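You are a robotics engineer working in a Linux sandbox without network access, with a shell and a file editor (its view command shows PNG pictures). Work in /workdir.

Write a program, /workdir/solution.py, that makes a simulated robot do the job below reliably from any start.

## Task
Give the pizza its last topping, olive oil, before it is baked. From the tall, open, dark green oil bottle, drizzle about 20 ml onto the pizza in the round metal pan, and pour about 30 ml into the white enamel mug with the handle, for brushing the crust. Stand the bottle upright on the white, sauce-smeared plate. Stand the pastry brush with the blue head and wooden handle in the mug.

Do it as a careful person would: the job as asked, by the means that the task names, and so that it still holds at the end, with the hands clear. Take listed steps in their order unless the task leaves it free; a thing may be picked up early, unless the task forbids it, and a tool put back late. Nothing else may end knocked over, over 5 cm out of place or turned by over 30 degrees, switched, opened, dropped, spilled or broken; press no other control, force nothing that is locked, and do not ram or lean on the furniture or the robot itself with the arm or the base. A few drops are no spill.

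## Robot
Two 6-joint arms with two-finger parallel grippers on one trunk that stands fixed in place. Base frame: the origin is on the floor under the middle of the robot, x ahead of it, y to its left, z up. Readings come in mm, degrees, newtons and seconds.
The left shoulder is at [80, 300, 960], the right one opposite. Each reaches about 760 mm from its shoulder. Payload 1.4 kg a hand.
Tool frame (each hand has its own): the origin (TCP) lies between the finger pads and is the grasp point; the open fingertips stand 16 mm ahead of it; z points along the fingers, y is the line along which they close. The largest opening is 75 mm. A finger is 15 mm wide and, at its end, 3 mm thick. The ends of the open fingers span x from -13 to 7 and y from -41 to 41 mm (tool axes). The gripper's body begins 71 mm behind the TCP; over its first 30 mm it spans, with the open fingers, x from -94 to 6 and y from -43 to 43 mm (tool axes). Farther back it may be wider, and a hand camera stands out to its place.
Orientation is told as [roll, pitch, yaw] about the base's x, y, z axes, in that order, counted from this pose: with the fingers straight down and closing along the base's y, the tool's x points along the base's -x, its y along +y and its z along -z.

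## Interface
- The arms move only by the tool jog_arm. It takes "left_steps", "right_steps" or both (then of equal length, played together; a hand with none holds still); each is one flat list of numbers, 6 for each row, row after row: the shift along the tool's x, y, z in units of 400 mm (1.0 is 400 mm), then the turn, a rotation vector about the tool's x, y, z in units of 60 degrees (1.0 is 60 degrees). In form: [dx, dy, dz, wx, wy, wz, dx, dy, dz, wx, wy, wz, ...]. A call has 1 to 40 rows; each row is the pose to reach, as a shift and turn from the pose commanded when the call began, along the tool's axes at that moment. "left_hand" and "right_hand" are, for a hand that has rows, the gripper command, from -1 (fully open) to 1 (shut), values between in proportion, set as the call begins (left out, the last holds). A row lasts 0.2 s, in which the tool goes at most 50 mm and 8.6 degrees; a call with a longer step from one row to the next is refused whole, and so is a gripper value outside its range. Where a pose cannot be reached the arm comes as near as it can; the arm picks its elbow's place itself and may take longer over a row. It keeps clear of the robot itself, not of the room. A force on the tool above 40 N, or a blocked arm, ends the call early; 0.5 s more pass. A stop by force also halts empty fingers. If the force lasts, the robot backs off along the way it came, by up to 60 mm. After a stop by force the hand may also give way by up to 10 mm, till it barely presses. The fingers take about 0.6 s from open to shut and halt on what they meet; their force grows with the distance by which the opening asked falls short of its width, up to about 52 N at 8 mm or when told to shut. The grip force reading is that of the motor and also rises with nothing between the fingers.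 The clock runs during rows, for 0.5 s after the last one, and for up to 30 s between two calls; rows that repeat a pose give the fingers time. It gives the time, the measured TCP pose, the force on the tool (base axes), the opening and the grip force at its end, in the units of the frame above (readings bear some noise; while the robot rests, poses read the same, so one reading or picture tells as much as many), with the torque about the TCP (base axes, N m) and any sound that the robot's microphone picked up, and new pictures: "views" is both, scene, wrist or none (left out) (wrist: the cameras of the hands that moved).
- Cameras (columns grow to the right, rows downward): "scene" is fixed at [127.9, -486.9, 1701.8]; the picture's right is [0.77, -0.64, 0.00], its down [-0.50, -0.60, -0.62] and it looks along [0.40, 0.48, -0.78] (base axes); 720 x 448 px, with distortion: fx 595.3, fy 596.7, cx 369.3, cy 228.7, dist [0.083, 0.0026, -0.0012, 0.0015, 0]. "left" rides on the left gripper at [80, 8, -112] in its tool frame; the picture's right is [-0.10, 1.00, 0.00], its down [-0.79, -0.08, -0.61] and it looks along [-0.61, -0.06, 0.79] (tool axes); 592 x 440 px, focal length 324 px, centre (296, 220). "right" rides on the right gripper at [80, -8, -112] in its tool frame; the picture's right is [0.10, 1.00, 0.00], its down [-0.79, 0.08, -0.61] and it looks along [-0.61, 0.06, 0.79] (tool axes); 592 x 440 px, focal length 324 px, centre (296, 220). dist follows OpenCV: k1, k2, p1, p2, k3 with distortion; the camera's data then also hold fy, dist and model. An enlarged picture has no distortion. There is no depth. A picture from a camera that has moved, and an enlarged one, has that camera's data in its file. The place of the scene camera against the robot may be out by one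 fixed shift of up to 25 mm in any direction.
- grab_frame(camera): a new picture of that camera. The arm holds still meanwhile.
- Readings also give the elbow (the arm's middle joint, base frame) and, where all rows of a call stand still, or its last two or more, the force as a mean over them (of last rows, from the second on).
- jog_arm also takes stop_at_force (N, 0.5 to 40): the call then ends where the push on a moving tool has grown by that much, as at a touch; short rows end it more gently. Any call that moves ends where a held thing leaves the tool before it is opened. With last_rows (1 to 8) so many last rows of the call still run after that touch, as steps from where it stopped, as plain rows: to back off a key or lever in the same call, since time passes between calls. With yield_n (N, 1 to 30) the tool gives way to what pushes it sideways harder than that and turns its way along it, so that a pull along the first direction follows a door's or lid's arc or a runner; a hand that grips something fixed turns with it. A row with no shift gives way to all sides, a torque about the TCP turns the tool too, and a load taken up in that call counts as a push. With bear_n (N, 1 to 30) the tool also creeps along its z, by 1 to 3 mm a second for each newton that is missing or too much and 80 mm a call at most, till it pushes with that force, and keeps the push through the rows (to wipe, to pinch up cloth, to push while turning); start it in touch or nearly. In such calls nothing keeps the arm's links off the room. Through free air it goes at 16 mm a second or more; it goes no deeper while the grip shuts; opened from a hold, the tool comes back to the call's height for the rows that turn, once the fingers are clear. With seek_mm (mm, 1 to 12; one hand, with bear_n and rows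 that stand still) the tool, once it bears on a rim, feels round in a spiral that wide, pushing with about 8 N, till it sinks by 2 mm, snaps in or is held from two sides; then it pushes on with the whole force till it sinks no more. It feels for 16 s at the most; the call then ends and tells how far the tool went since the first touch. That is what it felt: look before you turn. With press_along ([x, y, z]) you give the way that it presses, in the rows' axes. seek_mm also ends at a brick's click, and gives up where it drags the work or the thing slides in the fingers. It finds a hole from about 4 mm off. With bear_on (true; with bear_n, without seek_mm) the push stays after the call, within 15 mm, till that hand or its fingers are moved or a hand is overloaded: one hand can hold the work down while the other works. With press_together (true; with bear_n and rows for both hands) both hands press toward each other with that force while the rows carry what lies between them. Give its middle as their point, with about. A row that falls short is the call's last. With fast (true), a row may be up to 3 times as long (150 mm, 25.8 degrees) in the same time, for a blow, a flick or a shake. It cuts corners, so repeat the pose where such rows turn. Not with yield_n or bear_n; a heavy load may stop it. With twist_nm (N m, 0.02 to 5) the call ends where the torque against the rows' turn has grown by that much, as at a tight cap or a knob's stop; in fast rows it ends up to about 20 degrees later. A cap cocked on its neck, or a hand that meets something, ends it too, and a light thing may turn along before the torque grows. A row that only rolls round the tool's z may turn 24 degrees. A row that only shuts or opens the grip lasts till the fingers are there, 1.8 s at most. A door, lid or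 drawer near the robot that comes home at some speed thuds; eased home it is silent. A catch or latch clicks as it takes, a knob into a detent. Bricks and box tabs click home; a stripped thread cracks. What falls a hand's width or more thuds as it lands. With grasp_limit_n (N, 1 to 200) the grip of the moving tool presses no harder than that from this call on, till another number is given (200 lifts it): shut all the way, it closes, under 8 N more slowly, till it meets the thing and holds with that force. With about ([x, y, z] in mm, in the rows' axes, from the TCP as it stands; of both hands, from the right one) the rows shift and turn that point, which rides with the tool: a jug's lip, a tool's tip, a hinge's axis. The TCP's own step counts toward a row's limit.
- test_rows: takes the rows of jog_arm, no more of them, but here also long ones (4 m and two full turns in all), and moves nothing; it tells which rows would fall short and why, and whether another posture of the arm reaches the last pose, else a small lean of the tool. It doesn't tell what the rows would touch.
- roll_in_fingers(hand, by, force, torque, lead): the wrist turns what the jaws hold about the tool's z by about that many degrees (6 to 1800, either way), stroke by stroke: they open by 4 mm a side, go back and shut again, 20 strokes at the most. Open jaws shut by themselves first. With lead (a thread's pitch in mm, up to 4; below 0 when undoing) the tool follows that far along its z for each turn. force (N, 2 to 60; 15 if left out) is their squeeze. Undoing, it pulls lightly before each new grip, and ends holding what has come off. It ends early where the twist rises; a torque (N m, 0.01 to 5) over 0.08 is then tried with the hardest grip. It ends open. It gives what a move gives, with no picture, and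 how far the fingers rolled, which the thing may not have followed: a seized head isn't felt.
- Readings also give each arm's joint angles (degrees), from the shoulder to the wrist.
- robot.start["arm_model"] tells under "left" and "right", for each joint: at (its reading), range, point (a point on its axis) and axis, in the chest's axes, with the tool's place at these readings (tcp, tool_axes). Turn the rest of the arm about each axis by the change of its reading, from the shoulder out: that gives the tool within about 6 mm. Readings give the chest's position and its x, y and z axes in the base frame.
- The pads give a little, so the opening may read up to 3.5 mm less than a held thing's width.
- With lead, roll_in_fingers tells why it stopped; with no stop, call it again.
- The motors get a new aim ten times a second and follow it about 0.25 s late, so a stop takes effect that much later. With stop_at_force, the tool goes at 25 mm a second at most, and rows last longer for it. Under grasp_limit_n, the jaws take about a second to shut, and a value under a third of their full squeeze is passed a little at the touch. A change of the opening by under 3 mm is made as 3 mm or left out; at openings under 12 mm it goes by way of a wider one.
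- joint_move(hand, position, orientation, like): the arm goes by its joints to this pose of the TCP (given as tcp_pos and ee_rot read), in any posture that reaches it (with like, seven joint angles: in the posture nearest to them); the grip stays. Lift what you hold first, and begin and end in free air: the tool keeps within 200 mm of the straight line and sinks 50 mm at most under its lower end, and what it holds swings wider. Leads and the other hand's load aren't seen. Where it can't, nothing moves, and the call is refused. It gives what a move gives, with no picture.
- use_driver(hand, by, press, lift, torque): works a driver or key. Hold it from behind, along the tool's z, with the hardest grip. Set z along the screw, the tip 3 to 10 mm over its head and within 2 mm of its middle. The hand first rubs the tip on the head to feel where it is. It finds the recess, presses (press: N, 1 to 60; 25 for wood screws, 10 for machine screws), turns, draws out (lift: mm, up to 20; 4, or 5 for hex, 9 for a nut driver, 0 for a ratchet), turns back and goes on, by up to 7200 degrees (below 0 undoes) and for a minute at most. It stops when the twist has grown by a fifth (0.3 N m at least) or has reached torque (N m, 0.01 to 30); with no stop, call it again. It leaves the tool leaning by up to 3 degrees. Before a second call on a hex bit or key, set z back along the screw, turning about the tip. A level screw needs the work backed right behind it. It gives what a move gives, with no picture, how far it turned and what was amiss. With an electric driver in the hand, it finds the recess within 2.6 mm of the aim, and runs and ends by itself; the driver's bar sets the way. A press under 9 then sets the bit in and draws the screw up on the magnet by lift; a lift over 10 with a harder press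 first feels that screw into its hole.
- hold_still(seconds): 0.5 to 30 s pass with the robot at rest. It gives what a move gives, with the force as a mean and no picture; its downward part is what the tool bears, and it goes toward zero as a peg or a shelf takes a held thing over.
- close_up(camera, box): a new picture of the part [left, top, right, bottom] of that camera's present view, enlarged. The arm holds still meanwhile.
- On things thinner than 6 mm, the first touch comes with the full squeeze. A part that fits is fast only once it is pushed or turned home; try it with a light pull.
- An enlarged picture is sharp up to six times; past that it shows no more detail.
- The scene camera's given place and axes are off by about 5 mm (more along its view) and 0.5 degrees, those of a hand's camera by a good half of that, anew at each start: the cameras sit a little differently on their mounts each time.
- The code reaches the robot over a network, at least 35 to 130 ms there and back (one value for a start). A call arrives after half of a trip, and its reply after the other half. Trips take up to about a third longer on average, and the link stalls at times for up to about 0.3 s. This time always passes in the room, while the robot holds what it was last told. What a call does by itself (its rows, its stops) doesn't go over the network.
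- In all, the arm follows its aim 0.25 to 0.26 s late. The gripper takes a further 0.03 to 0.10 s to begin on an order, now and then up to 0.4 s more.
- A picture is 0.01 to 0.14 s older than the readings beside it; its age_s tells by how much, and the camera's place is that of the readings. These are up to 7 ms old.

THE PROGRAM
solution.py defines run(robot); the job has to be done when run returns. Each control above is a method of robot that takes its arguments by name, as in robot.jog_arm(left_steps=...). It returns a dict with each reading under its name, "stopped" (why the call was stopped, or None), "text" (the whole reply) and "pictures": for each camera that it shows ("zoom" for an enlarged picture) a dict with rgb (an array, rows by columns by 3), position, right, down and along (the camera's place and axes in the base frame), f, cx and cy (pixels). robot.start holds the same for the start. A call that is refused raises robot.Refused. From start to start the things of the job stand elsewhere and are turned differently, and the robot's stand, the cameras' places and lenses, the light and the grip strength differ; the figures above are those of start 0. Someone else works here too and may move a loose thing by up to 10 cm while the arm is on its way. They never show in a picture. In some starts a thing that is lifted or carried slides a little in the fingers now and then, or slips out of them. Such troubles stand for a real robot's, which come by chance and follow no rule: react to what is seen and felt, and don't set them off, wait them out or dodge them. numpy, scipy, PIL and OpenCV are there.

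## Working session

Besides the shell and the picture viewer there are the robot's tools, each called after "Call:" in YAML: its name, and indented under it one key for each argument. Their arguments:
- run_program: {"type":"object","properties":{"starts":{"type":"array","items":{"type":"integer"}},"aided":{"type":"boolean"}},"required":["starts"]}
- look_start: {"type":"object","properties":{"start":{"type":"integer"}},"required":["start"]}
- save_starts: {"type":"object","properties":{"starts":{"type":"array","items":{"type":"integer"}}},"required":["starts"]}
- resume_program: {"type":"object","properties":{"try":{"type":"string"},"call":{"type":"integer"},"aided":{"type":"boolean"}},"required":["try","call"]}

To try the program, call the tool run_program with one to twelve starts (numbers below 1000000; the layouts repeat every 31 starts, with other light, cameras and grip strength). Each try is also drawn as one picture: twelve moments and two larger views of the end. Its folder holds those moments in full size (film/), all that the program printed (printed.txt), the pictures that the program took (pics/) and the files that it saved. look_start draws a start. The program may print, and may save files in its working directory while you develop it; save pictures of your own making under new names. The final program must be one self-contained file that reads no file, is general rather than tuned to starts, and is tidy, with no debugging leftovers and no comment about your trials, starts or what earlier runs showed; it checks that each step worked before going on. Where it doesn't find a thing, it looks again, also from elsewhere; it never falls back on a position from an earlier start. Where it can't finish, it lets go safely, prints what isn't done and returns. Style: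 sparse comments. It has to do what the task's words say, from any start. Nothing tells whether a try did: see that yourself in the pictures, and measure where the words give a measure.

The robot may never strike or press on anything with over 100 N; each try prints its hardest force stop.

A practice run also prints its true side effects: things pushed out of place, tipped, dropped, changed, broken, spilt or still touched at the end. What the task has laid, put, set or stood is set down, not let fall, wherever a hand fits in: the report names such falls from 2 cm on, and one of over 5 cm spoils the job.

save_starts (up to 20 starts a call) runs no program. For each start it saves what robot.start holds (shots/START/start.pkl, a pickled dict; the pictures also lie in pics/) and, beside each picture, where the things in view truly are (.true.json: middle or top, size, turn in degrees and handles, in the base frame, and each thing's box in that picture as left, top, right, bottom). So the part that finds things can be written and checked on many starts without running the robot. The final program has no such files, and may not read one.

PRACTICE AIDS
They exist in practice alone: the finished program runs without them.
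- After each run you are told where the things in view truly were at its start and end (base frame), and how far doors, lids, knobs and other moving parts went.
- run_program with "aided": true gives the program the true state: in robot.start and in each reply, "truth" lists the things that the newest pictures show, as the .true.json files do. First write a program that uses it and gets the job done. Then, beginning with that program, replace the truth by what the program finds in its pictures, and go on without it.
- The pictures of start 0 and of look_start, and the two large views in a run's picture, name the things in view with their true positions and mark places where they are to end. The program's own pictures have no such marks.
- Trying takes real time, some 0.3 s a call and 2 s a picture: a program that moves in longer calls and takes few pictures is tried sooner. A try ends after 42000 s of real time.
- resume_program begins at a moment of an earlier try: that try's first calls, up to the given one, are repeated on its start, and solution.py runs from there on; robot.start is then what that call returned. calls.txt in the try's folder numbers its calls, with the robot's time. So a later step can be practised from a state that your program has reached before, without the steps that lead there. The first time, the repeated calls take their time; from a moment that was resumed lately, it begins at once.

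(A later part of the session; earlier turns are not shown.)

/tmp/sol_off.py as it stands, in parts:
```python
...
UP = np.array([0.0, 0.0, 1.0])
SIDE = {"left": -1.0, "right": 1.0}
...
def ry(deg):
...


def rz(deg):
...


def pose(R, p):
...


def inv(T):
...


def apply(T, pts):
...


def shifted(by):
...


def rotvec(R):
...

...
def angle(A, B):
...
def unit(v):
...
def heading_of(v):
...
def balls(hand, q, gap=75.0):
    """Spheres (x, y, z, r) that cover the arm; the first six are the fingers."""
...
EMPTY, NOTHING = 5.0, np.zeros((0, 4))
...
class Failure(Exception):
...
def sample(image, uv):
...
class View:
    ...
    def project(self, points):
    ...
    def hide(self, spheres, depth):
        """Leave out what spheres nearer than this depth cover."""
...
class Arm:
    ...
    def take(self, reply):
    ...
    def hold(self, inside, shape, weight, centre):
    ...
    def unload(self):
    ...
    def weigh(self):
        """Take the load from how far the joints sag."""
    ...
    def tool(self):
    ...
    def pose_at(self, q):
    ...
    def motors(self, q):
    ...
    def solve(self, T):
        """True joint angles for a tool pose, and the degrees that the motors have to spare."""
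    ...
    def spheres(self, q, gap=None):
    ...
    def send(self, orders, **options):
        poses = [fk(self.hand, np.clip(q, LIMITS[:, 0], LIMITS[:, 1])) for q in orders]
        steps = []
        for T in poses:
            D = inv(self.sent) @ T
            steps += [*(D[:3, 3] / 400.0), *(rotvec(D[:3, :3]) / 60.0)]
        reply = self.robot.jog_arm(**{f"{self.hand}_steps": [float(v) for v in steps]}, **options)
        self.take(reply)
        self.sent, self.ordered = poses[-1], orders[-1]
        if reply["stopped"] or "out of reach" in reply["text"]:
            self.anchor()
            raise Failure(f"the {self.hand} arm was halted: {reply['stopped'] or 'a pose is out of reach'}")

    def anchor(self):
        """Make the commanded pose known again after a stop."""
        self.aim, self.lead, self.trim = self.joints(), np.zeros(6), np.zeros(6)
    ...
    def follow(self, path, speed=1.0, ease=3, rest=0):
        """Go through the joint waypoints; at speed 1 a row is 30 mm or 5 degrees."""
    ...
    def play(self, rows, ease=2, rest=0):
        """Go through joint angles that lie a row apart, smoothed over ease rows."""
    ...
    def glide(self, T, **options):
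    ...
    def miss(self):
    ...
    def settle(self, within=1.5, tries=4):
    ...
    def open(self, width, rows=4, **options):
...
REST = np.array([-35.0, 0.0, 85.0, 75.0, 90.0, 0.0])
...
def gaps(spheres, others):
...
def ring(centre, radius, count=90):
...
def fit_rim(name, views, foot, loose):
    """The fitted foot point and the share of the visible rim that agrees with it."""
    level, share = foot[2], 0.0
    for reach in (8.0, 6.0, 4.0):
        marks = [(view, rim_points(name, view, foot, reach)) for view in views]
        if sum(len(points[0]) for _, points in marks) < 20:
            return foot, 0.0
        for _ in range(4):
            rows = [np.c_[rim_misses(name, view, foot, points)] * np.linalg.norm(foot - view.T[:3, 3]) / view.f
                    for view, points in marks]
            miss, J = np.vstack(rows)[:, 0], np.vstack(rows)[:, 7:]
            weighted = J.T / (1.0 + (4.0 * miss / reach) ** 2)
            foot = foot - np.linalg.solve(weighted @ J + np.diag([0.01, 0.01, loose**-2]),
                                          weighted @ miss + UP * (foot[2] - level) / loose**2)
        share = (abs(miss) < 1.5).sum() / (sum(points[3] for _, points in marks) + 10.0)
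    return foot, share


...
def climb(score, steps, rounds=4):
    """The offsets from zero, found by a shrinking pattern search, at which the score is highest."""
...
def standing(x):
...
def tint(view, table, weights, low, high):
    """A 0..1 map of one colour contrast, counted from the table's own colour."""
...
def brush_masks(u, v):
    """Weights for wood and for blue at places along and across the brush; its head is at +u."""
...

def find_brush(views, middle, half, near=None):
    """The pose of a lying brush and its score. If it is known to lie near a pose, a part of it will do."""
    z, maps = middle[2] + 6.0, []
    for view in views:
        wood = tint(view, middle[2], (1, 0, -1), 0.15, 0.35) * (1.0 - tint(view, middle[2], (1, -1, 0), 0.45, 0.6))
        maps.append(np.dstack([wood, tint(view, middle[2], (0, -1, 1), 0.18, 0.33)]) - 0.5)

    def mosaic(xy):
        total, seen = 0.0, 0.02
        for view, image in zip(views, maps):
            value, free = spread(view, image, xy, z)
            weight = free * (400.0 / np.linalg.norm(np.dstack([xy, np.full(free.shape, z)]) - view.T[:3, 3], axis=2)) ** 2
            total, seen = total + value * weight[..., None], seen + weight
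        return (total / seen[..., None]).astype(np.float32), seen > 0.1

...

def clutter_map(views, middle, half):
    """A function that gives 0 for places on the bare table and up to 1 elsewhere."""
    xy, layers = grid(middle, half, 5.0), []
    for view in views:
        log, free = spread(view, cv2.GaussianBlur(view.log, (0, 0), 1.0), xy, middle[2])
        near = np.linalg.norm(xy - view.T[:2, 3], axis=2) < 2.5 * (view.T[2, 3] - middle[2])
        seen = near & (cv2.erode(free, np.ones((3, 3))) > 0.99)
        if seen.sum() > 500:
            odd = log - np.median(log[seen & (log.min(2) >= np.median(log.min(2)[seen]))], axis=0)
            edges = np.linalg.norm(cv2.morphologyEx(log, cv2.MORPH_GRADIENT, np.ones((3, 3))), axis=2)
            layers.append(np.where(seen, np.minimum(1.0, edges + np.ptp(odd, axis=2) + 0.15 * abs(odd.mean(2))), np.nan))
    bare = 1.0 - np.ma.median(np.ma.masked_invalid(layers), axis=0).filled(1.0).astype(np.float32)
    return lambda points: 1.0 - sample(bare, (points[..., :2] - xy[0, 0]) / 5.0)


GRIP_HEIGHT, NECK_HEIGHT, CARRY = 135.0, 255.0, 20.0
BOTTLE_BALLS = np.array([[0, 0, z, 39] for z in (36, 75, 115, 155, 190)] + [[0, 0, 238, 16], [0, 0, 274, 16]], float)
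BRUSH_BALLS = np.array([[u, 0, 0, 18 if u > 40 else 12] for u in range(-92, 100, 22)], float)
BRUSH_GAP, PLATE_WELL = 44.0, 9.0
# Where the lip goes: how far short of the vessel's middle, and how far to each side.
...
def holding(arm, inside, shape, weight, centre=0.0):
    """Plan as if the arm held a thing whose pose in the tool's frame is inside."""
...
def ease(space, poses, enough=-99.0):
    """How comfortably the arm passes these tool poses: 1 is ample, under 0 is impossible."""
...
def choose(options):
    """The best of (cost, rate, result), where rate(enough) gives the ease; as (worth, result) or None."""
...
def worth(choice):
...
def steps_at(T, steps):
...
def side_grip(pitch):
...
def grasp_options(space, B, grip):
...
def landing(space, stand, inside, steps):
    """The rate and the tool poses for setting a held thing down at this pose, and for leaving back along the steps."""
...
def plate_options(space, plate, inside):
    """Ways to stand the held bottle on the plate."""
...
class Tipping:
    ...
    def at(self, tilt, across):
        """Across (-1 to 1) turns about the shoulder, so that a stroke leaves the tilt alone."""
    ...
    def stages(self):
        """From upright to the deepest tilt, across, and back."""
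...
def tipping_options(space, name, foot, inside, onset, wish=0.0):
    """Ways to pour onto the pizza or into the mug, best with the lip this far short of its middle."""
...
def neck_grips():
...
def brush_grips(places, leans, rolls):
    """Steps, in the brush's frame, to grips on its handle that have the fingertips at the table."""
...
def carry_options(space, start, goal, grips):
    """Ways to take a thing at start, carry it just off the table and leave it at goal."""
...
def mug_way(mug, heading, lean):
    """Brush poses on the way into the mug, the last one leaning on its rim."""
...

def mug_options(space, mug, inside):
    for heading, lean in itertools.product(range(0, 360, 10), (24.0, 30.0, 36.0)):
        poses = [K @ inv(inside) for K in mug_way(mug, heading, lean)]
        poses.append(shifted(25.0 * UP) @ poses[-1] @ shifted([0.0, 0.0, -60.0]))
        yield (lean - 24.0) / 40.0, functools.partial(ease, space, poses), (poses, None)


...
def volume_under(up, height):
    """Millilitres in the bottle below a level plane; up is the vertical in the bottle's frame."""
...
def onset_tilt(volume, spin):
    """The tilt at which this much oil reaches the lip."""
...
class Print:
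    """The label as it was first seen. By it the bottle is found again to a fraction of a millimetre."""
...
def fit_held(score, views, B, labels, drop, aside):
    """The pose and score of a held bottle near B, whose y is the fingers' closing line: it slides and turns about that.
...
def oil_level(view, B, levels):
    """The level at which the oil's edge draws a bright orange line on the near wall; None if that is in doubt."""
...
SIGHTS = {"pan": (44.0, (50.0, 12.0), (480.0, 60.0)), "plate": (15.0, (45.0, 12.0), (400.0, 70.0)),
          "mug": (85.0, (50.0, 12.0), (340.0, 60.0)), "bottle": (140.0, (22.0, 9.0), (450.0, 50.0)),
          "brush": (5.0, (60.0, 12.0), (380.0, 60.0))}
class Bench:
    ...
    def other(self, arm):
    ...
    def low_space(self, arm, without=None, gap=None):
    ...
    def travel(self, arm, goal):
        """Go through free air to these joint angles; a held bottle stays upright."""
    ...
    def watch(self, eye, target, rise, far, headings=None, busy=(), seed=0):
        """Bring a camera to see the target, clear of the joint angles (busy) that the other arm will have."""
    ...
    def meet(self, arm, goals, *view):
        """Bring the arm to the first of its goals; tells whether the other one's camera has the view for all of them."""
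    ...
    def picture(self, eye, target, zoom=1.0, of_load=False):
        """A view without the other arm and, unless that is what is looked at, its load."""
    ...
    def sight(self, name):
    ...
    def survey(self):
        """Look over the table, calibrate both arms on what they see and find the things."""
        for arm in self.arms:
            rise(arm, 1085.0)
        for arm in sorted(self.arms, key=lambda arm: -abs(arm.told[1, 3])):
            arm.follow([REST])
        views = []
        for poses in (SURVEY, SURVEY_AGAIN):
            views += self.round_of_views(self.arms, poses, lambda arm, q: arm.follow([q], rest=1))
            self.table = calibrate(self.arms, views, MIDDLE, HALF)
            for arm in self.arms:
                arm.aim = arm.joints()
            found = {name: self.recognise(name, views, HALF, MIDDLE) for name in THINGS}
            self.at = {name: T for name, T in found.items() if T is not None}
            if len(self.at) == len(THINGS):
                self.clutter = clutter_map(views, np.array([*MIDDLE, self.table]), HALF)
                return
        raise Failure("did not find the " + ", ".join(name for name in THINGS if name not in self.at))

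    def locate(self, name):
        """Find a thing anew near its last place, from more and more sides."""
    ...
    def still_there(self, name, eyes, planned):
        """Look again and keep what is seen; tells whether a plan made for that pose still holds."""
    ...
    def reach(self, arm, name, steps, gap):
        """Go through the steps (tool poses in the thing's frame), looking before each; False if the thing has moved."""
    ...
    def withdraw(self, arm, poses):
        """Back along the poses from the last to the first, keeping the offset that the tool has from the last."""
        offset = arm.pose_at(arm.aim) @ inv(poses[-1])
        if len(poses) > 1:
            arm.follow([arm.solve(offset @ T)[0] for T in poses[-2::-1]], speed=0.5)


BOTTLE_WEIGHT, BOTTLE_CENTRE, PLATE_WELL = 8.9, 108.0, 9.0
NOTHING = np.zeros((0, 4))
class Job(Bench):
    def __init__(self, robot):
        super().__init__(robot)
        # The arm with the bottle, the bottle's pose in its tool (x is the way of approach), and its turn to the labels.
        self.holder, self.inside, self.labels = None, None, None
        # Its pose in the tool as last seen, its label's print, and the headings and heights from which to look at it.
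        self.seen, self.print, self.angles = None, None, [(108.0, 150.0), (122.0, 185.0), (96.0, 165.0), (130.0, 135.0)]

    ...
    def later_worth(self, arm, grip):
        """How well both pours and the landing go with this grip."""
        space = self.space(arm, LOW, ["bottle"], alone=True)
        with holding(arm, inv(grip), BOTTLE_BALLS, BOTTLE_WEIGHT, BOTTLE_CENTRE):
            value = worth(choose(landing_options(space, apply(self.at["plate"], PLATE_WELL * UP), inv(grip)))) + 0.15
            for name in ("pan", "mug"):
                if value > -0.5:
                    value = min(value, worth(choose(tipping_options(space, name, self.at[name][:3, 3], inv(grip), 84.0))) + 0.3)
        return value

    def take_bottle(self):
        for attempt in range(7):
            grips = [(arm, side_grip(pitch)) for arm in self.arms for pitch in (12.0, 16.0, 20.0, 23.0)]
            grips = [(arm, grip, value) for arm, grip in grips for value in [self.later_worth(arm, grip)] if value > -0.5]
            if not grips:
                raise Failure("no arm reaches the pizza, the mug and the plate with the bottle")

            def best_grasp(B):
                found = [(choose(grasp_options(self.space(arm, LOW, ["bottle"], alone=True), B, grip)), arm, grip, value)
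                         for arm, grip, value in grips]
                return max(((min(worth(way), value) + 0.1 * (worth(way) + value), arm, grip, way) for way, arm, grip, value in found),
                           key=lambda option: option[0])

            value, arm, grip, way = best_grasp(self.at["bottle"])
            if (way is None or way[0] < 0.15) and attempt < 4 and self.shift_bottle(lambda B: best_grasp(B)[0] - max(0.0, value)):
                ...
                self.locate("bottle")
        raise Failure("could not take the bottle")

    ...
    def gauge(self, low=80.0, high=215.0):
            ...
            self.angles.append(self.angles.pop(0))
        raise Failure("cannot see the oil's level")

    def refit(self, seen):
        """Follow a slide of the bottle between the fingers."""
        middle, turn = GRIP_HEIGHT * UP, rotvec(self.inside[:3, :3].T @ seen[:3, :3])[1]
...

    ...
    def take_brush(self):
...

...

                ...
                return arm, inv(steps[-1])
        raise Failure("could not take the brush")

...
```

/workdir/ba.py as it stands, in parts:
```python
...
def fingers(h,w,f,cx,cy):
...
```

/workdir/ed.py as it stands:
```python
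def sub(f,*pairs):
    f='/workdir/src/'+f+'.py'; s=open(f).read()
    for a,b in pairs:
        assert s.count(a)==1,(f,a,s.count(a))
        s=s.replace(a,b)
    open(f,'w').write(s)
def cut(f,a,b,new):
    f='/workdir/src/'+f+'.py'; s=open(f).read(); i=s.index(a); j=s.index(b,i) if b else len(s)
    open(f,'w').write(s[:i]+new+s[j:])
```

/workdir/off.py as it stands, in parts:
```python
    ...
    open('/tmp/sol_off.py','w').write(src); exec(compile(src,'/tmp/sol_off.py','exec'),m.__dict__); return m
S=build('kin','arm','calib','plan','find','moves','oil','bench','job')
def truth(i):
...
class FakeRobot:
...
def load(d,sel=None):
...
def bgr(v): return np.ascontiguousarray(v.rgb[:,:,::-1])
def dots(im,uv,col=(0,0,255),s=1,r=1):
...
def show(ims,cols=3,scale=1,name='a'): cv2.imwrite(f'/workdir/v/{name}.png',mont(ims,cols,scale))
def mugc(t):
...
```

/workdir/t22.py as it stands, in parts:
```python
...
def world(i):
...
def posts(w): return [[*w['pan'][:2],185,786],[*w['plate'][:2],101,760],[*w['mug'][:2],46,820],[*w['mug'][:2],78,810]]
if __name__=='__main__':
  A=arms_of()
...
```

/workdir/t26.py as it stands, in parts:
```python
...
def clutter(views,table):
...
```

```bash
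cd /workdir && cat > src/carry.py <<'E'


# For what is carried: its spheres, its weight and the height of its centre; the fingers' opening beside it; its outline.
LOADS = {"bottle": (BOTTLE_BALLS, 8.9, 108.0), "brush": (BRUSH_BALLS, 0.0, 0.0)}
OPENINGS = {"bottle": 75.0, "brush": BRUSH_GAP}
OUTLINES = {"bottle": np.vstack([ring(np.zeros(3), 16.0 * k, 6 * k + 1) for k in range(4)]),
            "brush": np.array([[u, v, 0.0] for u in range(-110, 111, 10) for v in range(-24, 25, 12)])}


class Carrier(Bench):
    """Takes, carries and sets down one thing at a time."""

    def __init__(self, robot):
        super().__init__(robot)
        self.holder, self.load, self.missing = None, None, None
        # The load's pose in the tool, where it came from, the steps to its grip, and its true frame in the one used for these.
        self.inside, self.home, self.steps, self.frame = None, None, None, None

    def pick(self, arm, name, steps, widths, face=np.eye(4)):
        """Go in through the steps and shut the fingers; True if they hold the thing."""
        if not self.reach(arm, name, steps, OPENINGS[name]):
            return False
        for depth in np.arange(8.0, 33.0, 6.0) if name == "brush" else ():
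            before = arm.tool()[2, 3]
            arm.glide(shifted(-depth * UP) @ self.at[name] @ steps[-1], speed=0.2, ease=2)
            if before - arm.tool()[2, 3] < 2.0 and arm.miss()[2] < -9.0:
                break
        arm.open(0.0, rows=6)
        if not widths[0] < arm.gap < widths[1]:
            arm.open(OPENINGS[name])
            self.withdraw(arm, steps_at(self.at[name], steps))
            self.locate(name)
            return False
        self.holder, self.load, self.home, self.frame = arm, name, self.at.pop(name) @ face, inv(face)
        self.steps = steps_at(self.frame, steps)
        self.inside = inv(self.steps[-1])
        arm.hold(self.inside, *LOADS[name])
        return True

    def lift(self, by):
        arm = self.holder
        arm.aim = arm.joints()
        arm.glide(shifted(by * UP) @ arm.pose_at(arm.aim), speed=0.25, ease=6)
        if self.load == "bottle":
            arm.weigh()

    def set_down(self, out):
        """Lower the load to the last of these tool poses, hand its weight over, let go and leave along them."""
        arm, T = self.holder, out[-1]
        arm.glide(shifted(CARRY * UP) @ T, speed=0.3)
        arm.settle()
        arm.glide(shifted(-4.0 * UP) @ T, speed=0.2)
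        if arm.weight:
            arm.weight *= 0.4
            arm.follow([arm.aim], ease=6, rest=2)
        sunk = T[2, 3] - arm.tool()[2, 3]
        if sunk > 25.0:
            arm.weight /= 0.4
            arm.glide(shifted(90.0 * UP) @ T, speed=0.4)
            raise Failure(f"found nothing under the {self.load}")
        self.at[self.load], self.holder = T @ self.inside @ self.frame, None
        arm.unload()
        arm.glide(shifted(-sunk * UP) @ T, speed=0.2, ease=6)
        arm.settle(tries=2)
        arm.open(OPENINGS[self.load], rows=5)
        self.withdraw(arm, out)

    def free_places(self, name, start, moves):
        """(cost, pose) of places for a thing, by the clutter under its outline where it did not lie at the start."""
        outline, posts = OUTLINES[name], self.posts(name)[:, :3]
        if name == "bottle":
            posts = np.vstack([posts, np.c_[apply(self.at["brush"], BRUSH_BALLS[:, :3])[:, :2], BRUSH_BALLS[:, 3]]])
        for dx, dy, turn in moves:
            goal = shifted([dx, dy, 0.0]) @ start @ standing([0, 0, 0, turn])
            points = apply(goal, outline)
            new = np.linalg.norm(points[:, None] - apply(start, outline), axis=2).min(1) > 8.0
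            room = np.linalg.norm(points[:, None, :2] - posts[:, :2], axis=2) - posts[:, 2]
            if (room.min(1) > np.where(new, 0.0, -14.0)).all():
                yield 1.5 * (self.clutter(points) * new).mean() + math.hypot(dx, dy) / 500.0 + abs(turn) / 600.0, goal

    def shift(self, name, moves, grips, widths, benefit):
        """Move a thing that lies badly for its use to a better place; False if there is none."""
        start, options = self.at[name], []
        places = list(self.free_places(name, start, moves))
        for arm in self.arms:
            space = self.low_space(arm, name, OPENINGS[name] if name == "brush" else None)
            usable = [(cost, steps) for cost, steps in grips if ease(space, steps_at(start, steps)) > 0.0]
            for cost, goal in places if usable else ():
                carry = functools.cache(functools.partial(lambda *what: choose(carry_options(*what)), space, start, goal, usable))
                rate = lambda enough, carry=carry, goal=goal: min(worth(carry()), benefit(goal)) if worth(carry()) > enough else -1.0
                options.append((cost, rate, (arm, carry, goal)))
        best = choose(options)
        if best:
            arm, carry, goal = best[1]
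            if self.pick(arm, name, carry()[1], widths):
                self.lift(CARRY)
                self.set_down(steps_at(goal, self.steps))
        return bool(best)

    def put_back(self):
        """Leave the load where it was taken, or near there if something has come in the way."""
        arm = self.holder
        for name in list(self.at):
            if np.linalg.norm((self.at[name] - self.home)[:2, 3]) < (335.0 if name == "pan" else 240.0):
                self.locate(name)
        space = self.low_space(arm, None, OPENINGS[self.load] if self.load == "brush" else None)
        moves = itertools.product(range(-90, 91, 30), range(-120, 121, 30), range(-40, 41, 20))
        best = choose((cost, *landing(space, stand, self.inside, self.steps))
                      for cost, stand in self.free_places(self.load, self.home, moves))
        if not best:
            raise Failure(f"no free place for the {self.load}")
        down, out = best[1]
        self.travel(self.other(arm), REST)
        self.travel(arm, arm.solve(down[0])[0])
        arm.glide(down[1], speed=0.4)
        self.set_down(out)

    def hover(self, name, plan):
        """Bring the load to the first of the tool poses that plan() chooses, with the other camera on the vessel.

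        Gives the vessel's pose for which the choice was made, and the choice."""
        arm = self.holder
        for _ in range(4):
            planned, best = self.at[name], plan()
            if not best:
                raise Failure(f"the {name} is out of reach")
            poses = best[1][0]
            sides = [heading_of(poses[0][:, 1]) + turn for turn in (0.0, 180.0)]
            if not self.meet(arm, [arm.solve(T)[0] for T in poses], self.sight(name), *SIGHTS[name][1:], (sides, 40.0)):
                raise Failure(f"no view of the {name}")
            if self.still_there(name, [self.other(arm)], planned):
                return planned, best[1]
            if self.lost:
                self.locate(name)
        raise Failure(f"the {name} does not stay in its place")

    def back_off(self, arm):
        """Leave the things on the table: upward with a load, else back along the fingers."""
        T, (back, up) = arm.pose_at(arm.aim), (0.0, 100.0) if arm is self.holder else (80.0, 25.0)
        if arm.spheres(arm.aim)[:, 2].min() < self.table + 200.0 or self.space(arm).room(arm.aim) < 0.0:
            paths = (arm.line(T, shifted(part * up * UP) @ T @ shifted(-part * back * UP)) for part in (1.0, 0.6, 0.3))
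            arm.follow(next(filter(None, paths), [arm.aim]), speed=0.4)

    def rest(self):
        for arm in sorted(self.arms, key=lambda arm: -arm.told[2, 3]):
            self.travel(arm, REST)

    def recover(self):
        """After a mishap: empty the hands safely, rest the arms and find again what was lost."""
        self.mishaps += 1
        if self.table is None:
            return
        if self.holder:
            arm = self.holder
            now = arm.tool() @ self.inside
            below = standing([*now[:2, 3], self.home[2, 3], heading_of(now[:, 0])])
            if arm.gap < EMPTY:
                self.at[self.load], self.missing, self.holder = below, self.load, None
                arm.unload()
                arm.follow([arm.aim], ease=4)
            elif now[2, 3] < self.table + 40.0:
                self.set_down(landing(None, below, self.inside, self.steps)[1][1])
            else:
                self.back_off(arm)
                self.put_back()
        for arm in self.arms:
            arm.open(min(75.0, arm.gap + BRUSH_GAP))
            self.back_off(arm)
            arm.open(75.0)
        self.rest()
        if self.missing:
            self.locate(self.missing)
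            self.missing = None
E
cat > src/job.py <<'E'


DOSES = {"pan": 20.0, "mug": 30.0}
LINES = (-45.0, 50.0, 0.0, 25.0, -20.0)
OIL_WEIGHT = 0.009


def extra_tilt(amount):
    """Degrees past the onset at which one stroke gives this many millilitres."""
    return 1.6 + (max(amount, 0.8) / 3.1) ** (1 / 2.3)


class Job(Carrier):
    def __init__(self, robot):
        super().__init__(robot)
        # The bottle's pose in the tool as last seen, its label's print, and the headings and heights from which to gauge.
        self.seen, self.print, self.angles = None, None, [(108.0, 150.0), (122.0, 185.0), (96.0, 165.0), (130.0, 135.0)]
        # Millilitres in the bottle at first and at the last gauging; the stroke that is not gauged yet; the tilt's error.
        self.full, self.volume, self.unbooked, self.bias = None, None, None, 0.0
        self.strokes = {name: [] for name in DOSES}

    def later_worth(self, arm, grip):
        """How well both pours and the landing go with this grip."""
        space = self.low_space(arm, "bottle")
        with holding(arm, inv(grip), *LOADS["bottle"]):
            value = worth(choose(plate_options(space, self.at["plate"][:3, 3], inv(grip)))) + 0.15
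            for name in DOSES:
                if value > -0.5:
                    value = min(value, worth(choose(tipping_options(space, name, self.at[name][:3, 3], inv(grip), 84.0))) + 0.45)
        return value

    def take_bottle(self):
        for attempt in range(7):
            grips = [(arm, side_grip(pitch)) for arm in self.arms for pitch in (12.0, 16.0, 20.0, 23.0)]
            grips = [(arm, grip, value) for arm, grip in grips for value in [self.later_worth(arm, grip)] if value > -0.5]
            if not grips:
                raise Failure("no arm reaches the pizza, the mug and the plate with the bottle")

            def best_grasp(B):
                found = [(choose(grasp_options(self.low_space(arm, "bottle"), B, grip)), arm, value) for arm, grip, value in grips]
                return max(((min(worth(way), value) + 0.1 * (worth(way) + value), arm, way) for way, arm, value in found),
                           key=lambda option: option[0])

            value, arm, way = best_grasp(self.at["bottle"])
            moves = itertools.product(range(-60, 121, 30), range(-120, 121, 30), (0.0, -22.0, 22.0, -45.0, 45.0))
            if worth(way) < 0.15 and attempt < 4 and self.shift(
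                    "bottle", moves, list(neck_grips()), (20.0, 34.0), lambda B: best_grasp(B)[0] - max(0.0, value)):
                continue
            if way is None:
                break
            if self.pick(arm, "bottle", way[1][0], (55.0, 67.0), way[1][1]):
                self.print = None
                return self.lift(100.0)
        raise Failure("could not take the bottle")

    def gauge(self):
        """Show the bottle to the other camera: notes how it sits in the hand, and gives the oil in it."""
        arm, eye, s = self.holder, self.other(self.holder), SIDE[self.holder.hand]
        B = standing([480.0, 0.0, self.table + 110.0, 65.0 * s])
        for turn, height in self.angles * 2:
            q, target = arm.solve(B @ inv(self.inside))[0], apply(B, height * UP)
            if self.meet(arm, [q], target, (25.0, 3.0), (275.0, 25.0), ([turn * s], 6.0)):
                arm.follow([q], rest=3)
                views = [self.picture(eye, target, zoom, True) for zoom in (1.0, 2.0)[bool(self.print):]]
                if self.print:
                    found, score = fit_held(self.print.score, views, arm.tool() @ self.seen, self.frame, 45, 0.7)
                else:
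                    found, score = fit_held(bottle_score, views, arm.tool() @ self.inside, self.frame, 30, 3.0)
                if score > (0.45 if self.print else 0.2):
                    self.refit(inv(arm.tool()) @ found)
                    level = oil_level(views[-1], found @ self.frame, np.arange(70.0, 215.0, 0.2))
                    volume = level and volume_under(UP, level)
                    if volume and (self.volume is None or -9.0 < self.volume - volume < 70.0):
                        self.print = self.print or Print(views[-1], found @ self.frame)
                        return volume
            self.angles.append(self.angles.pop(0))
        raise Failure("cannot see the oil's level")

    def refit(self, seen):
        """Follow a slide of the bottle between the fingers."""
        middle, turn = GRIP_HEIGHT * UP, rotvec(self.inside[:3, :3].T @ seen[:3, :3])[1]
        self.seen, slide = seen, (apply(inv(self.inside) @ seen, middle) - middle) * [1, 0, 1]
        if np.linalg.norm(slide) > 3.0 or abs(turn) > 1.5:
            self.inside = self.inside @ pose(ry(turn), middle + slide) @ shifted(-middle)
            self.holder.hold(self.inside, BOTTLE_BALLS, self.holder.weight, LOADS["bottle"][2])

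    def has_slid(self):
        grip = inv(self.inside)
        return np.linalg.norm((grip - self.steps[-1])[:3, 3]) > 24.0 or angle(grip, self.steps[-1]) > 7.0

    def measure(self):
        """Gauge the bottle, and book what the last stroke took from it."""
        volume = self.gauge()
        if self.unbooked:
            (name, extra), amount = self.unbooked, self.volume - volume
            self.strokes[name].append(amount)
            self.bias += 0.6 * (extra - extra_tilt(amount) - self.bias)
            self.holder.weight -= OIL_WEIGHT * amount
        self.full, self.volume, self.unbooked = self.full or volume, volume, None

    def stroke(self, name, extra):
        """Tip the bottle this far past the onset for a second, unless the vessel has moved by then."""
        arm, volume = self.holder, self.full - sum(map(sum, self.strokes.values()))
        line = LINES[len(self.strokes[name]) % len(LINES)] * (name == "pan")

        def plan():
            best = choose(tipping_options(self.low_space(arm), name, self.at[name][:3, 3], self.inside, onset_tilt(volume, 90.0), line))
            return best and (best[0], ([best[1].at(*stage) @ inv(self.inside) for stage in best[1].stages()], best[1]))

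        planned, (_, tip) = self.hover(name, plan)
        by, tilt = self.at[name] @ inv(planned), onset_tilt(volume, tip.spin) + extra
        joints = lambda tilt, across: arm.solve(by @ tip.at(tilt, across) @ inv(self.inside))[0]
        tilt_of = lambda T: math.degrees(math.acos(min(1.0, T[2] @ self.inside[:, 2])))
        first, last, roll = joints(tilt, -1.0), joints(tilt, 1.0), np.eye(6)[5]
        roll /= tilt_of(arm.pose_at(first + roll)) - tilt_of(arm.pose_at(first))
        tilts, across = np.linspace(0.0, tilt - 20.0, 14), -1.0
        try:
            arm.follow([joints(t, across) for t in tilts] + [first - 9.0 * roll], speed=0.6, ease=5, rest=2)
            if self.still_there(name, [self.other(arm)], planned):
                late = tilt_of(arm.pose_at(arm.aim)) - tilt_of(arm.tool())
                time = np.arange(0.2, 3.7, 0.2)
                turns = np.interp(time, [0.0, 0.8, 1.4, 2.4, 3.2], [-9.0, late - 2.5, late, late, -9.0])
                self.unbooked, across = (name, extra), 1.0
                arm.play(first + np.outer(turns, roll) + np.outer(time / time[-1], last - first), rest=6)
        finally:
            back = tilts[tilts <= tilt_of(arm.tool())][::-1]
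            arm.follow([joints(t, across * t / tilts[-1] if across > 0.0 else across) for t in back], speed=0.6)

    def dose(self, name):
        """Pour in strokes, gauging the bottle after each, till the amount is there."""
        for _ in range(16):
            if self.holder is None:
                self.take_bottle()
            if self.unbooked or not self.print:
                self.measure()
            wanted = DOSES[name] - sum(self.strokes[name])
            if wanted < 2.5:
                return print(f"{name}: {sum(self.strokes[name]):.1f} ml of oil")
            if self.has_slid():
                self.put_back()
            else:
                share = 1.0 if wanted < 9.5 else 0.52 if self.strokes["pan"] else 0.37
                self.stroke(name, extra_tilt(share * wanted) + self.bias)
        raise Failure("the oil does not run")

    def put_bottle(self):
        if self.holder is None:
            self.take_bottle()
        arm, eye = self.holder, self.other(self.holder)
        while self.holder:
            planned, (down, out) = self.hover(
                "plate", lambda: choose(plate_options(self.low_space(arm), self.at["plate"][:3, 3], self.inside)))
            arm.glide(down[1], speed=0.4)
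            if self.still_there("plate", [eye], planned) or self.lost and self.plate_unseen():
                self.set_down(steps_at(self.at["plate"] @ inv(planned), out))
            else:
                arm.glide(down[0], speed=0.4)
        self.travel(arm, REST)
        self.locate("bottle")
        if np.linalg.norm((self.at["bottle"] - self.at["plate"])[:2, 3]) > 50.0:
            raise Failure("the bottle is not on the plate")

    def take_brush(self):
        for attempt in range(7):
            options = []
            for arm in self.arms:
                spaces = self.low_space(arm, None, BRUSH_GAP), self.low_space(arm)
                for cost, steps in brush_grips((-58.0, -25.0), (0.0, -15.0, 15.0, -30.0, -42.0), (0.0, -14.0, 14.0)):
                    into = functools.cache(functools.partial(
                        lambda *what: worth(choose(mug_options(*what))), spaces[1], self.at["mug"][:3, 3], inv(steps[-1])))
                    options.append((cost, spaces[0], into, (arm, steps)))

            def best_grasp(K):
                def rate(space, into, steps, enough):
                    value = ease(space, steps_at(K, steps), enough)
                    return min(value, into()) if value > 0.0 else value
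                return choose((cost, functools.partial(rate, space, into, way[1]), way) for cost, space, into, way in options)

            way = best_grasp(self.at["brush"])
            moves = itertools.product(range(-180, 61, 30), range(-90, 91, 30), range(-90, 91, 30))
            grips = list(brush_grips((15.0, -15.0), range(-45, 46, 15), range(-30, 31, 15)))
            if worth(way) < 0.05 and attempt < 5 and self.shift(
                    "brush", moves, grips, (8.0, 24.0), lambda K: worth(best_grasp(K)) - max(0.0, worth(way))):
                continue
            if way is None:
                break
            arm, steps = way[1]
            if self.pick(arm, "brush", steps, (8.0, 24.0)):
                return self.withdraw(arm, steps_at(self.home, steps))
        raise Failure("could not take the brush")

    def put_brush(self):
        self.take_brush()
        arm, eye = self.holder, self.other(self.holder)

        def plan():
            with holding(arm, self.inside, NOTHING, 0.0):
                return choose(mug_options(self.low_space(arm), self.at["mug"][:3, 3], self.inside))

        for _ in range(4):
            planned, (poses, _) = self.hover("mug", plan)
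            arm.settle()
            expected = arm.tool() @ self.inside
            found = fit_held_brush(self.picture(eye, self.sight("mug"), of_load=True), self.table, expected, inv(self.inside))
            if found is None:
                raise Failure("cannot see the brush in the hand")
            if np.linalg.norm(apply(found, BRUSH_TIP) - apply(expected, BRUSH_TIP)) < 12.0:
                break
            self.inside = inv(arm.tool()) @ found
            arm.hold(self.inside, *LOADS["brush"])
        poses = steps_at(self.at["mug"] @ inv(planned), poses)
        arm.glide(poses[1], speed=0.4)
        arm.settle()
        arm.glide(poses[2], speed=0.3)
        arm.settle(2.5, 2)
        self.at["brush"], self.missing, self.holder = standing([*self.at["mug"][:2, 3], self.home[2, 3], 0.0]), "brush", None
        arm.unload()
        arm.open(50.0, rows=6)
        arm.glide(poses[3], speed=0.4)
        arm.open(75.0)
        self.travel(arm, REST)
        for n in range(4):
            target = self.sight("mug") + 30.0 * UP
            if n == 0 or self.watch(eye, target, (35.0, 10.0), (400.0, 50.0), ([n * 120.0], 40.0)):
                if brush_in_mug(self.picture(eye, target), self.at["mug"][:3, 3]):
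                    self.missing = None
                    return
        raise Failure("the brush is not in the mug")


def run(robot):
    job = Job(robot)
    todo = [("find the things", job.survey), ("drizzle oil onto the pizza", lambda: job.dose("pan")),
            ("pour oil into the mug", lambda: job.dose("mug")), ("stand the bottle on the plate", job.put_bottle),
            ("stand the brush in the mug", job.put_brush)]
    for attempt in range(10):
        try:
            if attempt:
                job.recover()
            while todo and attempt < 7:
                todo[0][1]()
                del todo[0]
            if job.table is not None:
                job.rest()
            break
        except (Failure, robot.Refused) as trouble:
            print("Trouble:", trouble)
    print("Not done: " + "; ".join(step for step, _ in todo) if todo else "Done.")
E
python - <<'E'
from ed import sub,cut
sub('find',('''def find_brush(views''','''def brush_tints(view, table):
    wood = tint(view, table, (1, 0, -1), 0.15, 0.35) * (1.0 - tint(view, table, (1, -1, 0), 0.45, 0.6))
    return np.dstack([wood, tint(view, table, (0, -1, 1), 0.18, 0.33)]) - 0.5


def find_brush(views'''),
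('''    z, maps = middle[2] + 6.0, []
    for view in views:
        wood = tint(view, middle[2], (1, 0, -1), 0.15, 0.35) * (1.0 - tint(view, middle[2], (1, -1, 0), 0.45, 0.6))
        maps.append(np.dstack([wood, tint(view, middle[2], (0, -1, 1), 0.18, 0.33)]) - 0.5)
''','''    z, maps = middle[2] + 6.0, [brush_tints(view, middle[2]) for view in views]
'''),
('''def clutter_map(''','''def brush_scores(view, table, poses, lowest):
    """For each pose of a raised brush: how well wood and blue show, above the lowest height, where they should."""
    tints, scores = np.dstack([brush_tints(view, table), view.free]), []
    u, v = np.meshgrid(np.arange(-112.0, 114.0, 3.0), np.arange(-30.0, 31.0, 2.0))
    for K in poses:
        side = unit(np.cross(K[:3, 0], K[:3, 3] - view.T[:3, 3]))
        points = K[:3, 3] + u[..., None] * K[:3, 0] + v[..., None] * side * (0.5 + 0.5 * abs(side @ K[:3, 1]))
        seen = sample(tints, view.project(points))
        scores.append((seen[..., :2] * np.dstack(brush_masks(u, v)) * seen[..., 2:])[points[..., 2] > lowest].sum())
    return np.array(scores)


def fit_held_brush(view, table, K, grip):
    """The pose, near K, of a brush that may have slid and turned between the fingers; None if it is not seen."""
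    moves = np.array(list(itertools.product(np.arange(-28.0, 29.0, 4.0), np.arange(-36.0, 37.0, 2.0))))
    poses = [K @ grip @ pose(ry(turn), np.zeros(3)) @ inv(grip) @ shifted([slide, 0.0, 0.0]) for slide, turn in moves]
    scores = brush_scores(view, table, poses, table) - abs(moves) @ [0.002, 0.003]
    return poses[scores.argmax()] if scores.max() > 0.3 else None


def clutter_map('''))
sub('moves',('''def mug_options(''','''def brush_in_mug(view, mug):
    poses = [mug_way(mug, heading, lean)[-1] for heading in range(0, 360, 5) for lean in (30.0, 34.0, 38.0, 42.0)]
    return brush_scores(view, mug[2], poses, mug[2] + 85.0).max() > 0.2


def mug_options('''),('BRUSH_GAP, PLATE_WELL = 44.0, 9.0','BRUSH_TIP, BRUSH_GAP, PLATE_WELL = (103.0, 0.0, 0.0), 44.0, 9.0'))
sub('bench',('''            arm.follow([arm.solve(offset @ T)[0] for T in poses[-2::-1]], speed=0.5)
''','''            arm.follow([arm.solve(offset @ T)[0] for T in poses[-2::-1]], speed=0.5)
        if arm.gap < 70.0 and not len(arm.held):
            arm.open(75.0)
'''))
sub('arm',('''{reply['stopped'] or 'a pose is out of reach'}")
''','''{reply['stopped'] or 'a pose is out of reach'}")
        if len(self.held) and self.gap < EMPTY:
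            raise Failure(f"the {self.hand} hand has lost what it held")
'''))
sub('job',('''        while self.holder:
''','''        for _ in range(4):
'''),(''' or self.lost and self.plate_unseen():
                self.set_down(steps_at(self.at["plate"] @ inv(planned), out))
            else:
                arm.glide(down[0], speed=0.4)
''',''':
                break
            arm.glide(down[0], speed=0.4)
        else:
            raise Failure("the plate does not stay in its place")
        self.set_down(steps_at(self.at["plate"] @ inv(planned), out))
'''))
s=open('off.py').read().replace("'bench','job'","'bench','carry','job'"); open('off.py','w').write(s)
E
cat > t42.py <<'E'
from off import *
ims=[]
for d in ('runs/013_start1','runs/013_start19'):
    rec,A,V=load(d); v=V[-1]; a=[x for x in A if x is not v.arm][0]
    i=max(i for i,c in enumerate(rec['calls']) if c[0]=='grab_frame'); r=[c[2] for c in rec['calls'][:i] if 'clock' in c[2]][-1]; a.take(r); T=a.tool()
    best=[]
    for c,steps in S.brush_grips((-58.,-25.),(0,-15,15,-30,-42),(0,-14,14)):
        K=T@S.inv(steps[-1]); foot=np.r_[mugc(truth(rec['start'])['enamel mug']),740]; best.append((np.linalg.norm(S.apply(K,S.BRUSH_TIP)-foot-[0,0,135])+30*abs(K[2,1]),steps[-1]))
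    g=min(best,key=lambda b:b[0])[1]; K=T@S.inv(g); v.hide(a.spheres(a.joints(),15),400)
    t=time.time(); F=S.fit_held_brush(v,740,K,g); print(time.time()-t,S.brush_scores(v,740,[K,F],740),S.apply(F,S.BRUSH_TIP)-S.apply(K,S.BRUSH_TIP),S.rotvec((S.inv(K)@F)[:3,:3]),S.brush_in_mug(v,foot),
     S.brush_scores(V[-12],740,[S.mug_way(foot,h,l)[-1] for h in range(0,360,5) for l in (30,34,38,42)],825).max())
    im=bgr(v); u=np.outer(np.arange(-103,104,10.3),[1,0,0]); dots(im,v.project(S.apply(K,u))); dots(im,v.project(S.apply(F,u)),(0,255,0)); ims+=[im,(np.dstack([S.brush_tints(v,740)+.5,v.free*.3])[...,[1,2,0]]*255).astype(np.uint8)]
show(ims,2,1)
E
python t42.py
```

```text
0.2867763042449951 [0.7 0.9] [ -0.8  12.  -12.5] [-0.  -1.9 -0.5] False 0.04819227578373991
0.2539680004119873 [0.6 1.1] [  9.8  27.1 -17.7] [-0. -6.  0.] False 0.04834953817578647
```

View /workdir/v/a.png

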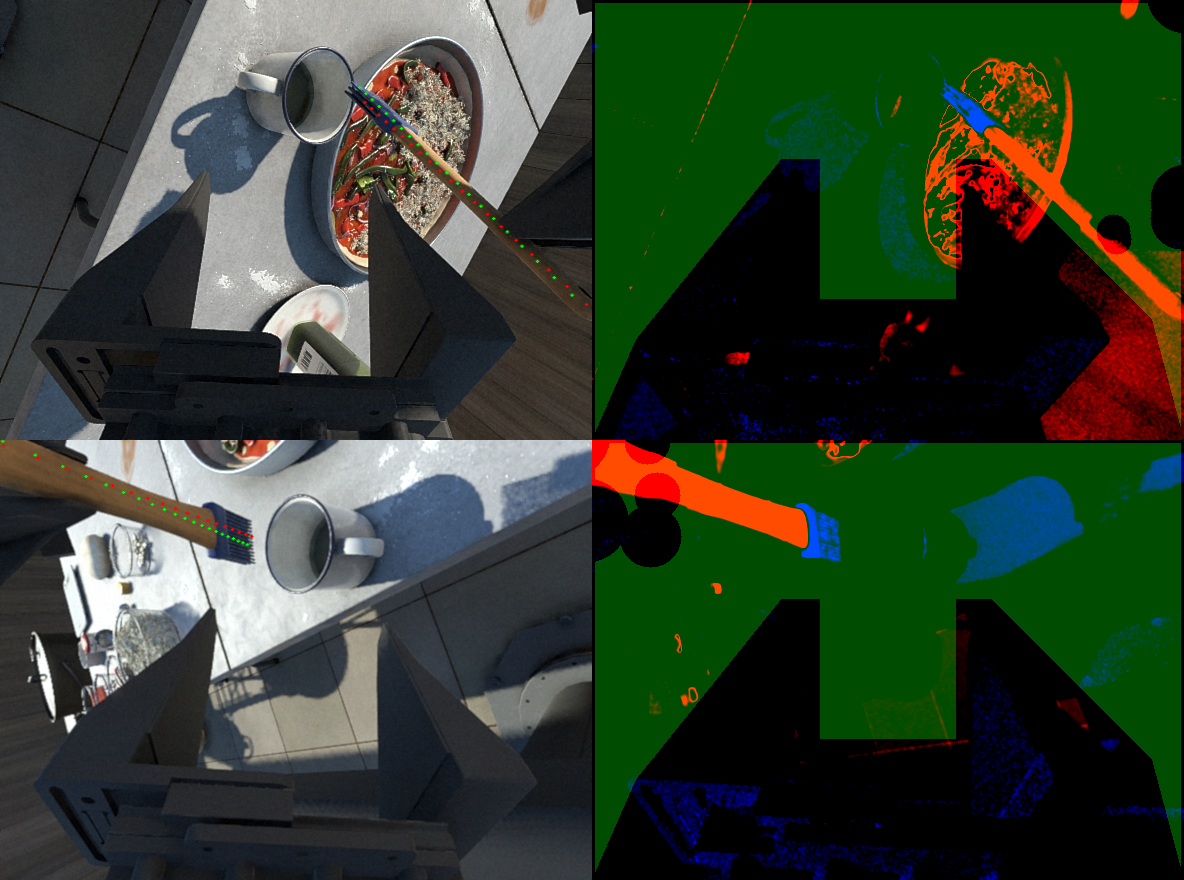

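```bash
cd /workdir && python - <<'E'
from ed import sub,cut
cut('find','def brush_scores(','def clutter_map','''def brush_score(view, table, K, lowest):
    """How well wood and blue show, above the lowest height, where a raised brush at the pose K would have them."""
    if "brush" not in view.fields:
        view.fields["brush"] = brush_tints(view, table) * view.free[..., None]
    u, v = np.meshgrid(np.arange(-112.0, 114.0, 3.0), np.arange(-30.0, 31.0, 2.0))
    side = unit(np.cross(K[:3, 0], K[:3, 3] - view.T[:3, 3]))
    points = K[:3, 3] + u[..., None] * K[:3, 0] + v[..., None] * side * (0.5 + 0.5 * abs(side @ K[:3, 1]))
    return (sample(view.fields["brush"], view.project(points)) * np.dstack(brush_masks(u, v)))[points[..., 2] > lowest].sum()


def fit_held_brush(view, table, K, grip):
    """The pose, near K, of a brush that may have turned and slid between the fingers; None if it is not seen."""
    moved = lambda x: K @ grip @ pose(ry(x[0]), np.zeros(3)) @ inv(grip) @ shifted(x[1:])
    score = lambda x: brush_score(view, table, moved(x), table) - abs(x) @ [0.008, 0.006, 0.008, 0.008]
    starts = np.array(list(itertools.product(range(-40, 41, 4), range(-32, 33, 8), (-4, 0, 4), [0])), float)
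    start = max(starts, key=score)
    step, value = climb(lambda x: score(start + x), [2.0, 4.0, 3.0, 3.0], 3)
    return moved(start + step) if value > 0.2 else None


''')
sub('moves',('''    return brush_scores(view, mug[2], poses, mug[2] + 85.0).max() > 0.2''','''    return max(brush_score(view, mug[2], K, mug[2] + 85.0) for K in poses) > 0.2'''))
s=open('t42.py').read()
s=s.replace("S.brush_scores(v,740,[K,F],740)","[round(S.brush_score(v,740,X,740),2) for X in (K,F)]").replace(""",
     S.brush_scores(V[-12],740,[S.mug_way(foot,h,l)[-1] for h in range(0,360,5) for l in (30,34,38,42)],825).max())""",""")
    for dx,t in ((15,0),(-15,0),(0,10),(0,-10),(10,25)):
        K2=K@g@S.pose(S.ry(t),[0,0,0])@S.inv(g)@S.shifted([dx,0,0]); F2=S.fit_held_brush(v,740,K2,S.inv(K2)@T); print('   ',dx,t,F2 is not None and S.apply(F2,S.BRUSH_TIP)-S.apply(K,S.BRUSH_TIP))""")
open('t42.py','w').write(s)
E
python t42.py
cat > t27.py <<'E'
"""Kinematic dry run of the job with true poses."""
from t22 import *
import traceback
class Dry:
    def __init__(s,i,w,err=None):
        s.w=w; J=s.J=S.Job(FakeRobot(0)); J.table=740.; s.ev=[]; s.low=99; s.t=0; s.gap=[999,999]; s.V=430.; s.slide=0
        J.at=dict(pan=S.shifted(w['pan']),plate=S.shifted(w['plate']),mug=S.shifted(w['mug']),bottle=w['B'],brush=w['K'])
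        J.clutter=lambda p:np.zeros(len(p))
        J.recognise=lambda n,v,h,m=None:J.at[n]
        J.picture=lambda *a,**k:None
        def fit_held(score,views,B,*a):
            return B@S.shifted([0,0,-s.slide]),.9
        S.fit_held=fit_held
        def lvl(*a):
            if J.unbooked: s.V-=3.1*(J.unbooked[1]-1.6)**2.3
            return s.V
        S.oil_level=lvl; vu=S.__dict__.setdefault('_vu',S.volume_under); S.volume_under=lambda up,h:h if up is S.UP else vu(up,h)
        class P:
            def __init__(*a):pass
            score=None
        S.Print=P; S.fit_held_brush=lambda v,t,K,g:K; S.brush_in_mug=lambda *a:True
        for a in J.arms:
            if err is not None: a.error=err[a.hand]
            a.aim=S.REST.copy(); a.ordered=a.motors(a.aim)
            def send(orders,a=a,**k):
                a.ordered=orders[-1]; s.t+=.6+.2*len(orders); o=J.other(a); so=S.balls(o.hand,o.ordered,o.gap)
                for q in orders[::2]:
                    g=S.gaps(S.balls(a.hand,q,a.gap),so).min(); s.gap[0]=min(s.gap[0],g)
                if f'{a.hand}_hand' in k:
                    g=(1-k[f'{a.hand}_hand'])*37.5; z=a.pose_at(a.aim)[2,3]
                    a.gap=g if g>1 else 15 if z<800 else 61 if z<930 else 27
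            a.send=send; a.joints=lambda a=a:a.aim; a.tool=lambda a=a:a.pose_at(a.aim); a.weigh=lambda:None; a.look=None; a.settle=lambda *x,**k:None
            a.miss=lambda:np.array([0,0,-9.])
        for n in ('shift','watch','reach','put_back','hover'):
            def wrap(*x,f=getattr(J,n),n=n,**k):
                b=dict(J.at); t=time.time(); r=f(*x,**k)
                if n=='shift': m=x[0]; s.ev.append(f"shift {m}:{r} {(J.at[m]-b[m])[:2,3].round()} {S.angle(J.at[m],b[m]):.0f}")
                elif n=='reach':
                    T=x[2][-1]; s.ev.append(f"{x[0].hand[0]}{T[2,3]:.0f}p{np.degrees(np.arcsin(-T[2,2])):.0f}")
                elif n=='put_back': s.ev.append('back%.0f'%np.linalg.norm((J.at['bottle']-J.home)[:2,3]))
                elif n=='hover':
                    p=r[1][1]
                    if isinstance(p,S.Tipping): s.ev.append('%s%.0f,%.0f,%.0f'%(x[0][0],np.linalg.norm((p.spot-J.at[x[0]][:3,3])[:2]),p.spot[2]-740,90-abs(p.spin)))
                elif not r: s.ev.append('NOWATCH')
                return r
            setattr(J,n,wrap)
if __name__=='__main__':
  seed=int(sys.argv[1]); rng=np.random.default_rng(seed); S.print=lambda *a:None
  if os.environ.get('GH'): S.GRIP_HEIGHT=float(os.environ['GH'])
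  errs=[pickle.load(open(f,'rb'))['error'] for f in glob.glob('runs/01[3-9]*/rec.pkl')]
  for i in [int(a) for a in sys.argv[2:]] or range(31):
    w=world(i)
    if seed>1:
        k=rng.choice(['B','K','K','B','mug','plate'])
        for _ in range(100):
            d=S.rz(rng.uniform(0,360))[:,0]*rng.uniform(50,100); n=S.shifted(d)@w[k] if k in 'BK' else w[k]+d
            R=dict(B=45,K=60,mug=60,plate=100,pan=182); P=lambda v:v[:2,3] if v.ndim==2 else v[:2]
            if all(np.linalg.norm(P(n)-P(w[o]))>R[k]+R[o] for o in R if o!=k) and (i==26 or P(n)[0]>w['pan'][0]-360): w[k]=n; print(k,d[:2].round(),end=' '); break
    D=Dry(i,w,errs[rng.integers(len(errs))] if seed else None); t=time.time(); D.slide=float(os.environ.get('SL',0))
    try:
        D.J.dose('pan'); D.J.dose('mug'); D.J.put_bottle(); D.J.put_brush(); D.J.rest(); r='ok'
    except S.Failure as e: r='FAIL '+str(e)
    print(i,r,*D.ev,'gap %.0f sim %.0f cpu %.0f'%(D.gap[0],D.t,time.time()-t),flush=True)
E
timeout 500 python t27.py 1 0 1 24 26
```

```text
0.250535249710083 [np.float64(0.69), np.float64(0.95)] [ -1.8   9.1 -13.5] [ 0.  -1.  -0.2] False
    15 0 [ -1.8   9.1 -13.5]
    -15 0 [ -1.8   9.1 -13.5]
    0 10 [ -0.9  10.4 -14.2]
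    0 -10 [ -1.8   9.1 -13.5]
    10 25 [ -0.9  10.4 -14.2]
0.2977170944213867 [np.float64(0.64), np.float64(1.14)] [ 2.  14.9 -7.9] [-0.  -3.5 -0. ] False
    15 0 [ 2.7 17.1 -9. ]
    -15 0 [ 2.  14.9 -7.9]
    0 10 [ 2.  14.9 -7.9]
    0 -10 [-1.7  9.2 -4.3]
    10 25 [  4.9  20.7 -10.4]
0 ok r135p23 p0,160,0 p50,160,0 p0,160,0 m0,160,15 m0,160,15 m0,160,15 l11p76 gap 37 sim 352 cpu 8
1 ok r135p23 p70,160,0 p70,160,0 p70,160,0 m0,160,15 m0,160,8 NOWATCH m0,160,8 l12p69 shift brush:True [-30.   0.] 60 l12p70 gap 37 sim 397 cpu 34
24 ok l135p23 p45,160,0 p50,160,0 p0,160,0 m0,140,30 m0,140,30 m0,140,30 l10p90 gap 31 sim 386 cpu 15
26 ok l135p20 p45,160,8 p50,160,8 p0,140,8 m0,160,8 m0,160,8 m0,160,8 l12p57 shift brush:True [ 0. 30.] 0 l10p90 gap 30 sim 511 cpu 35
```

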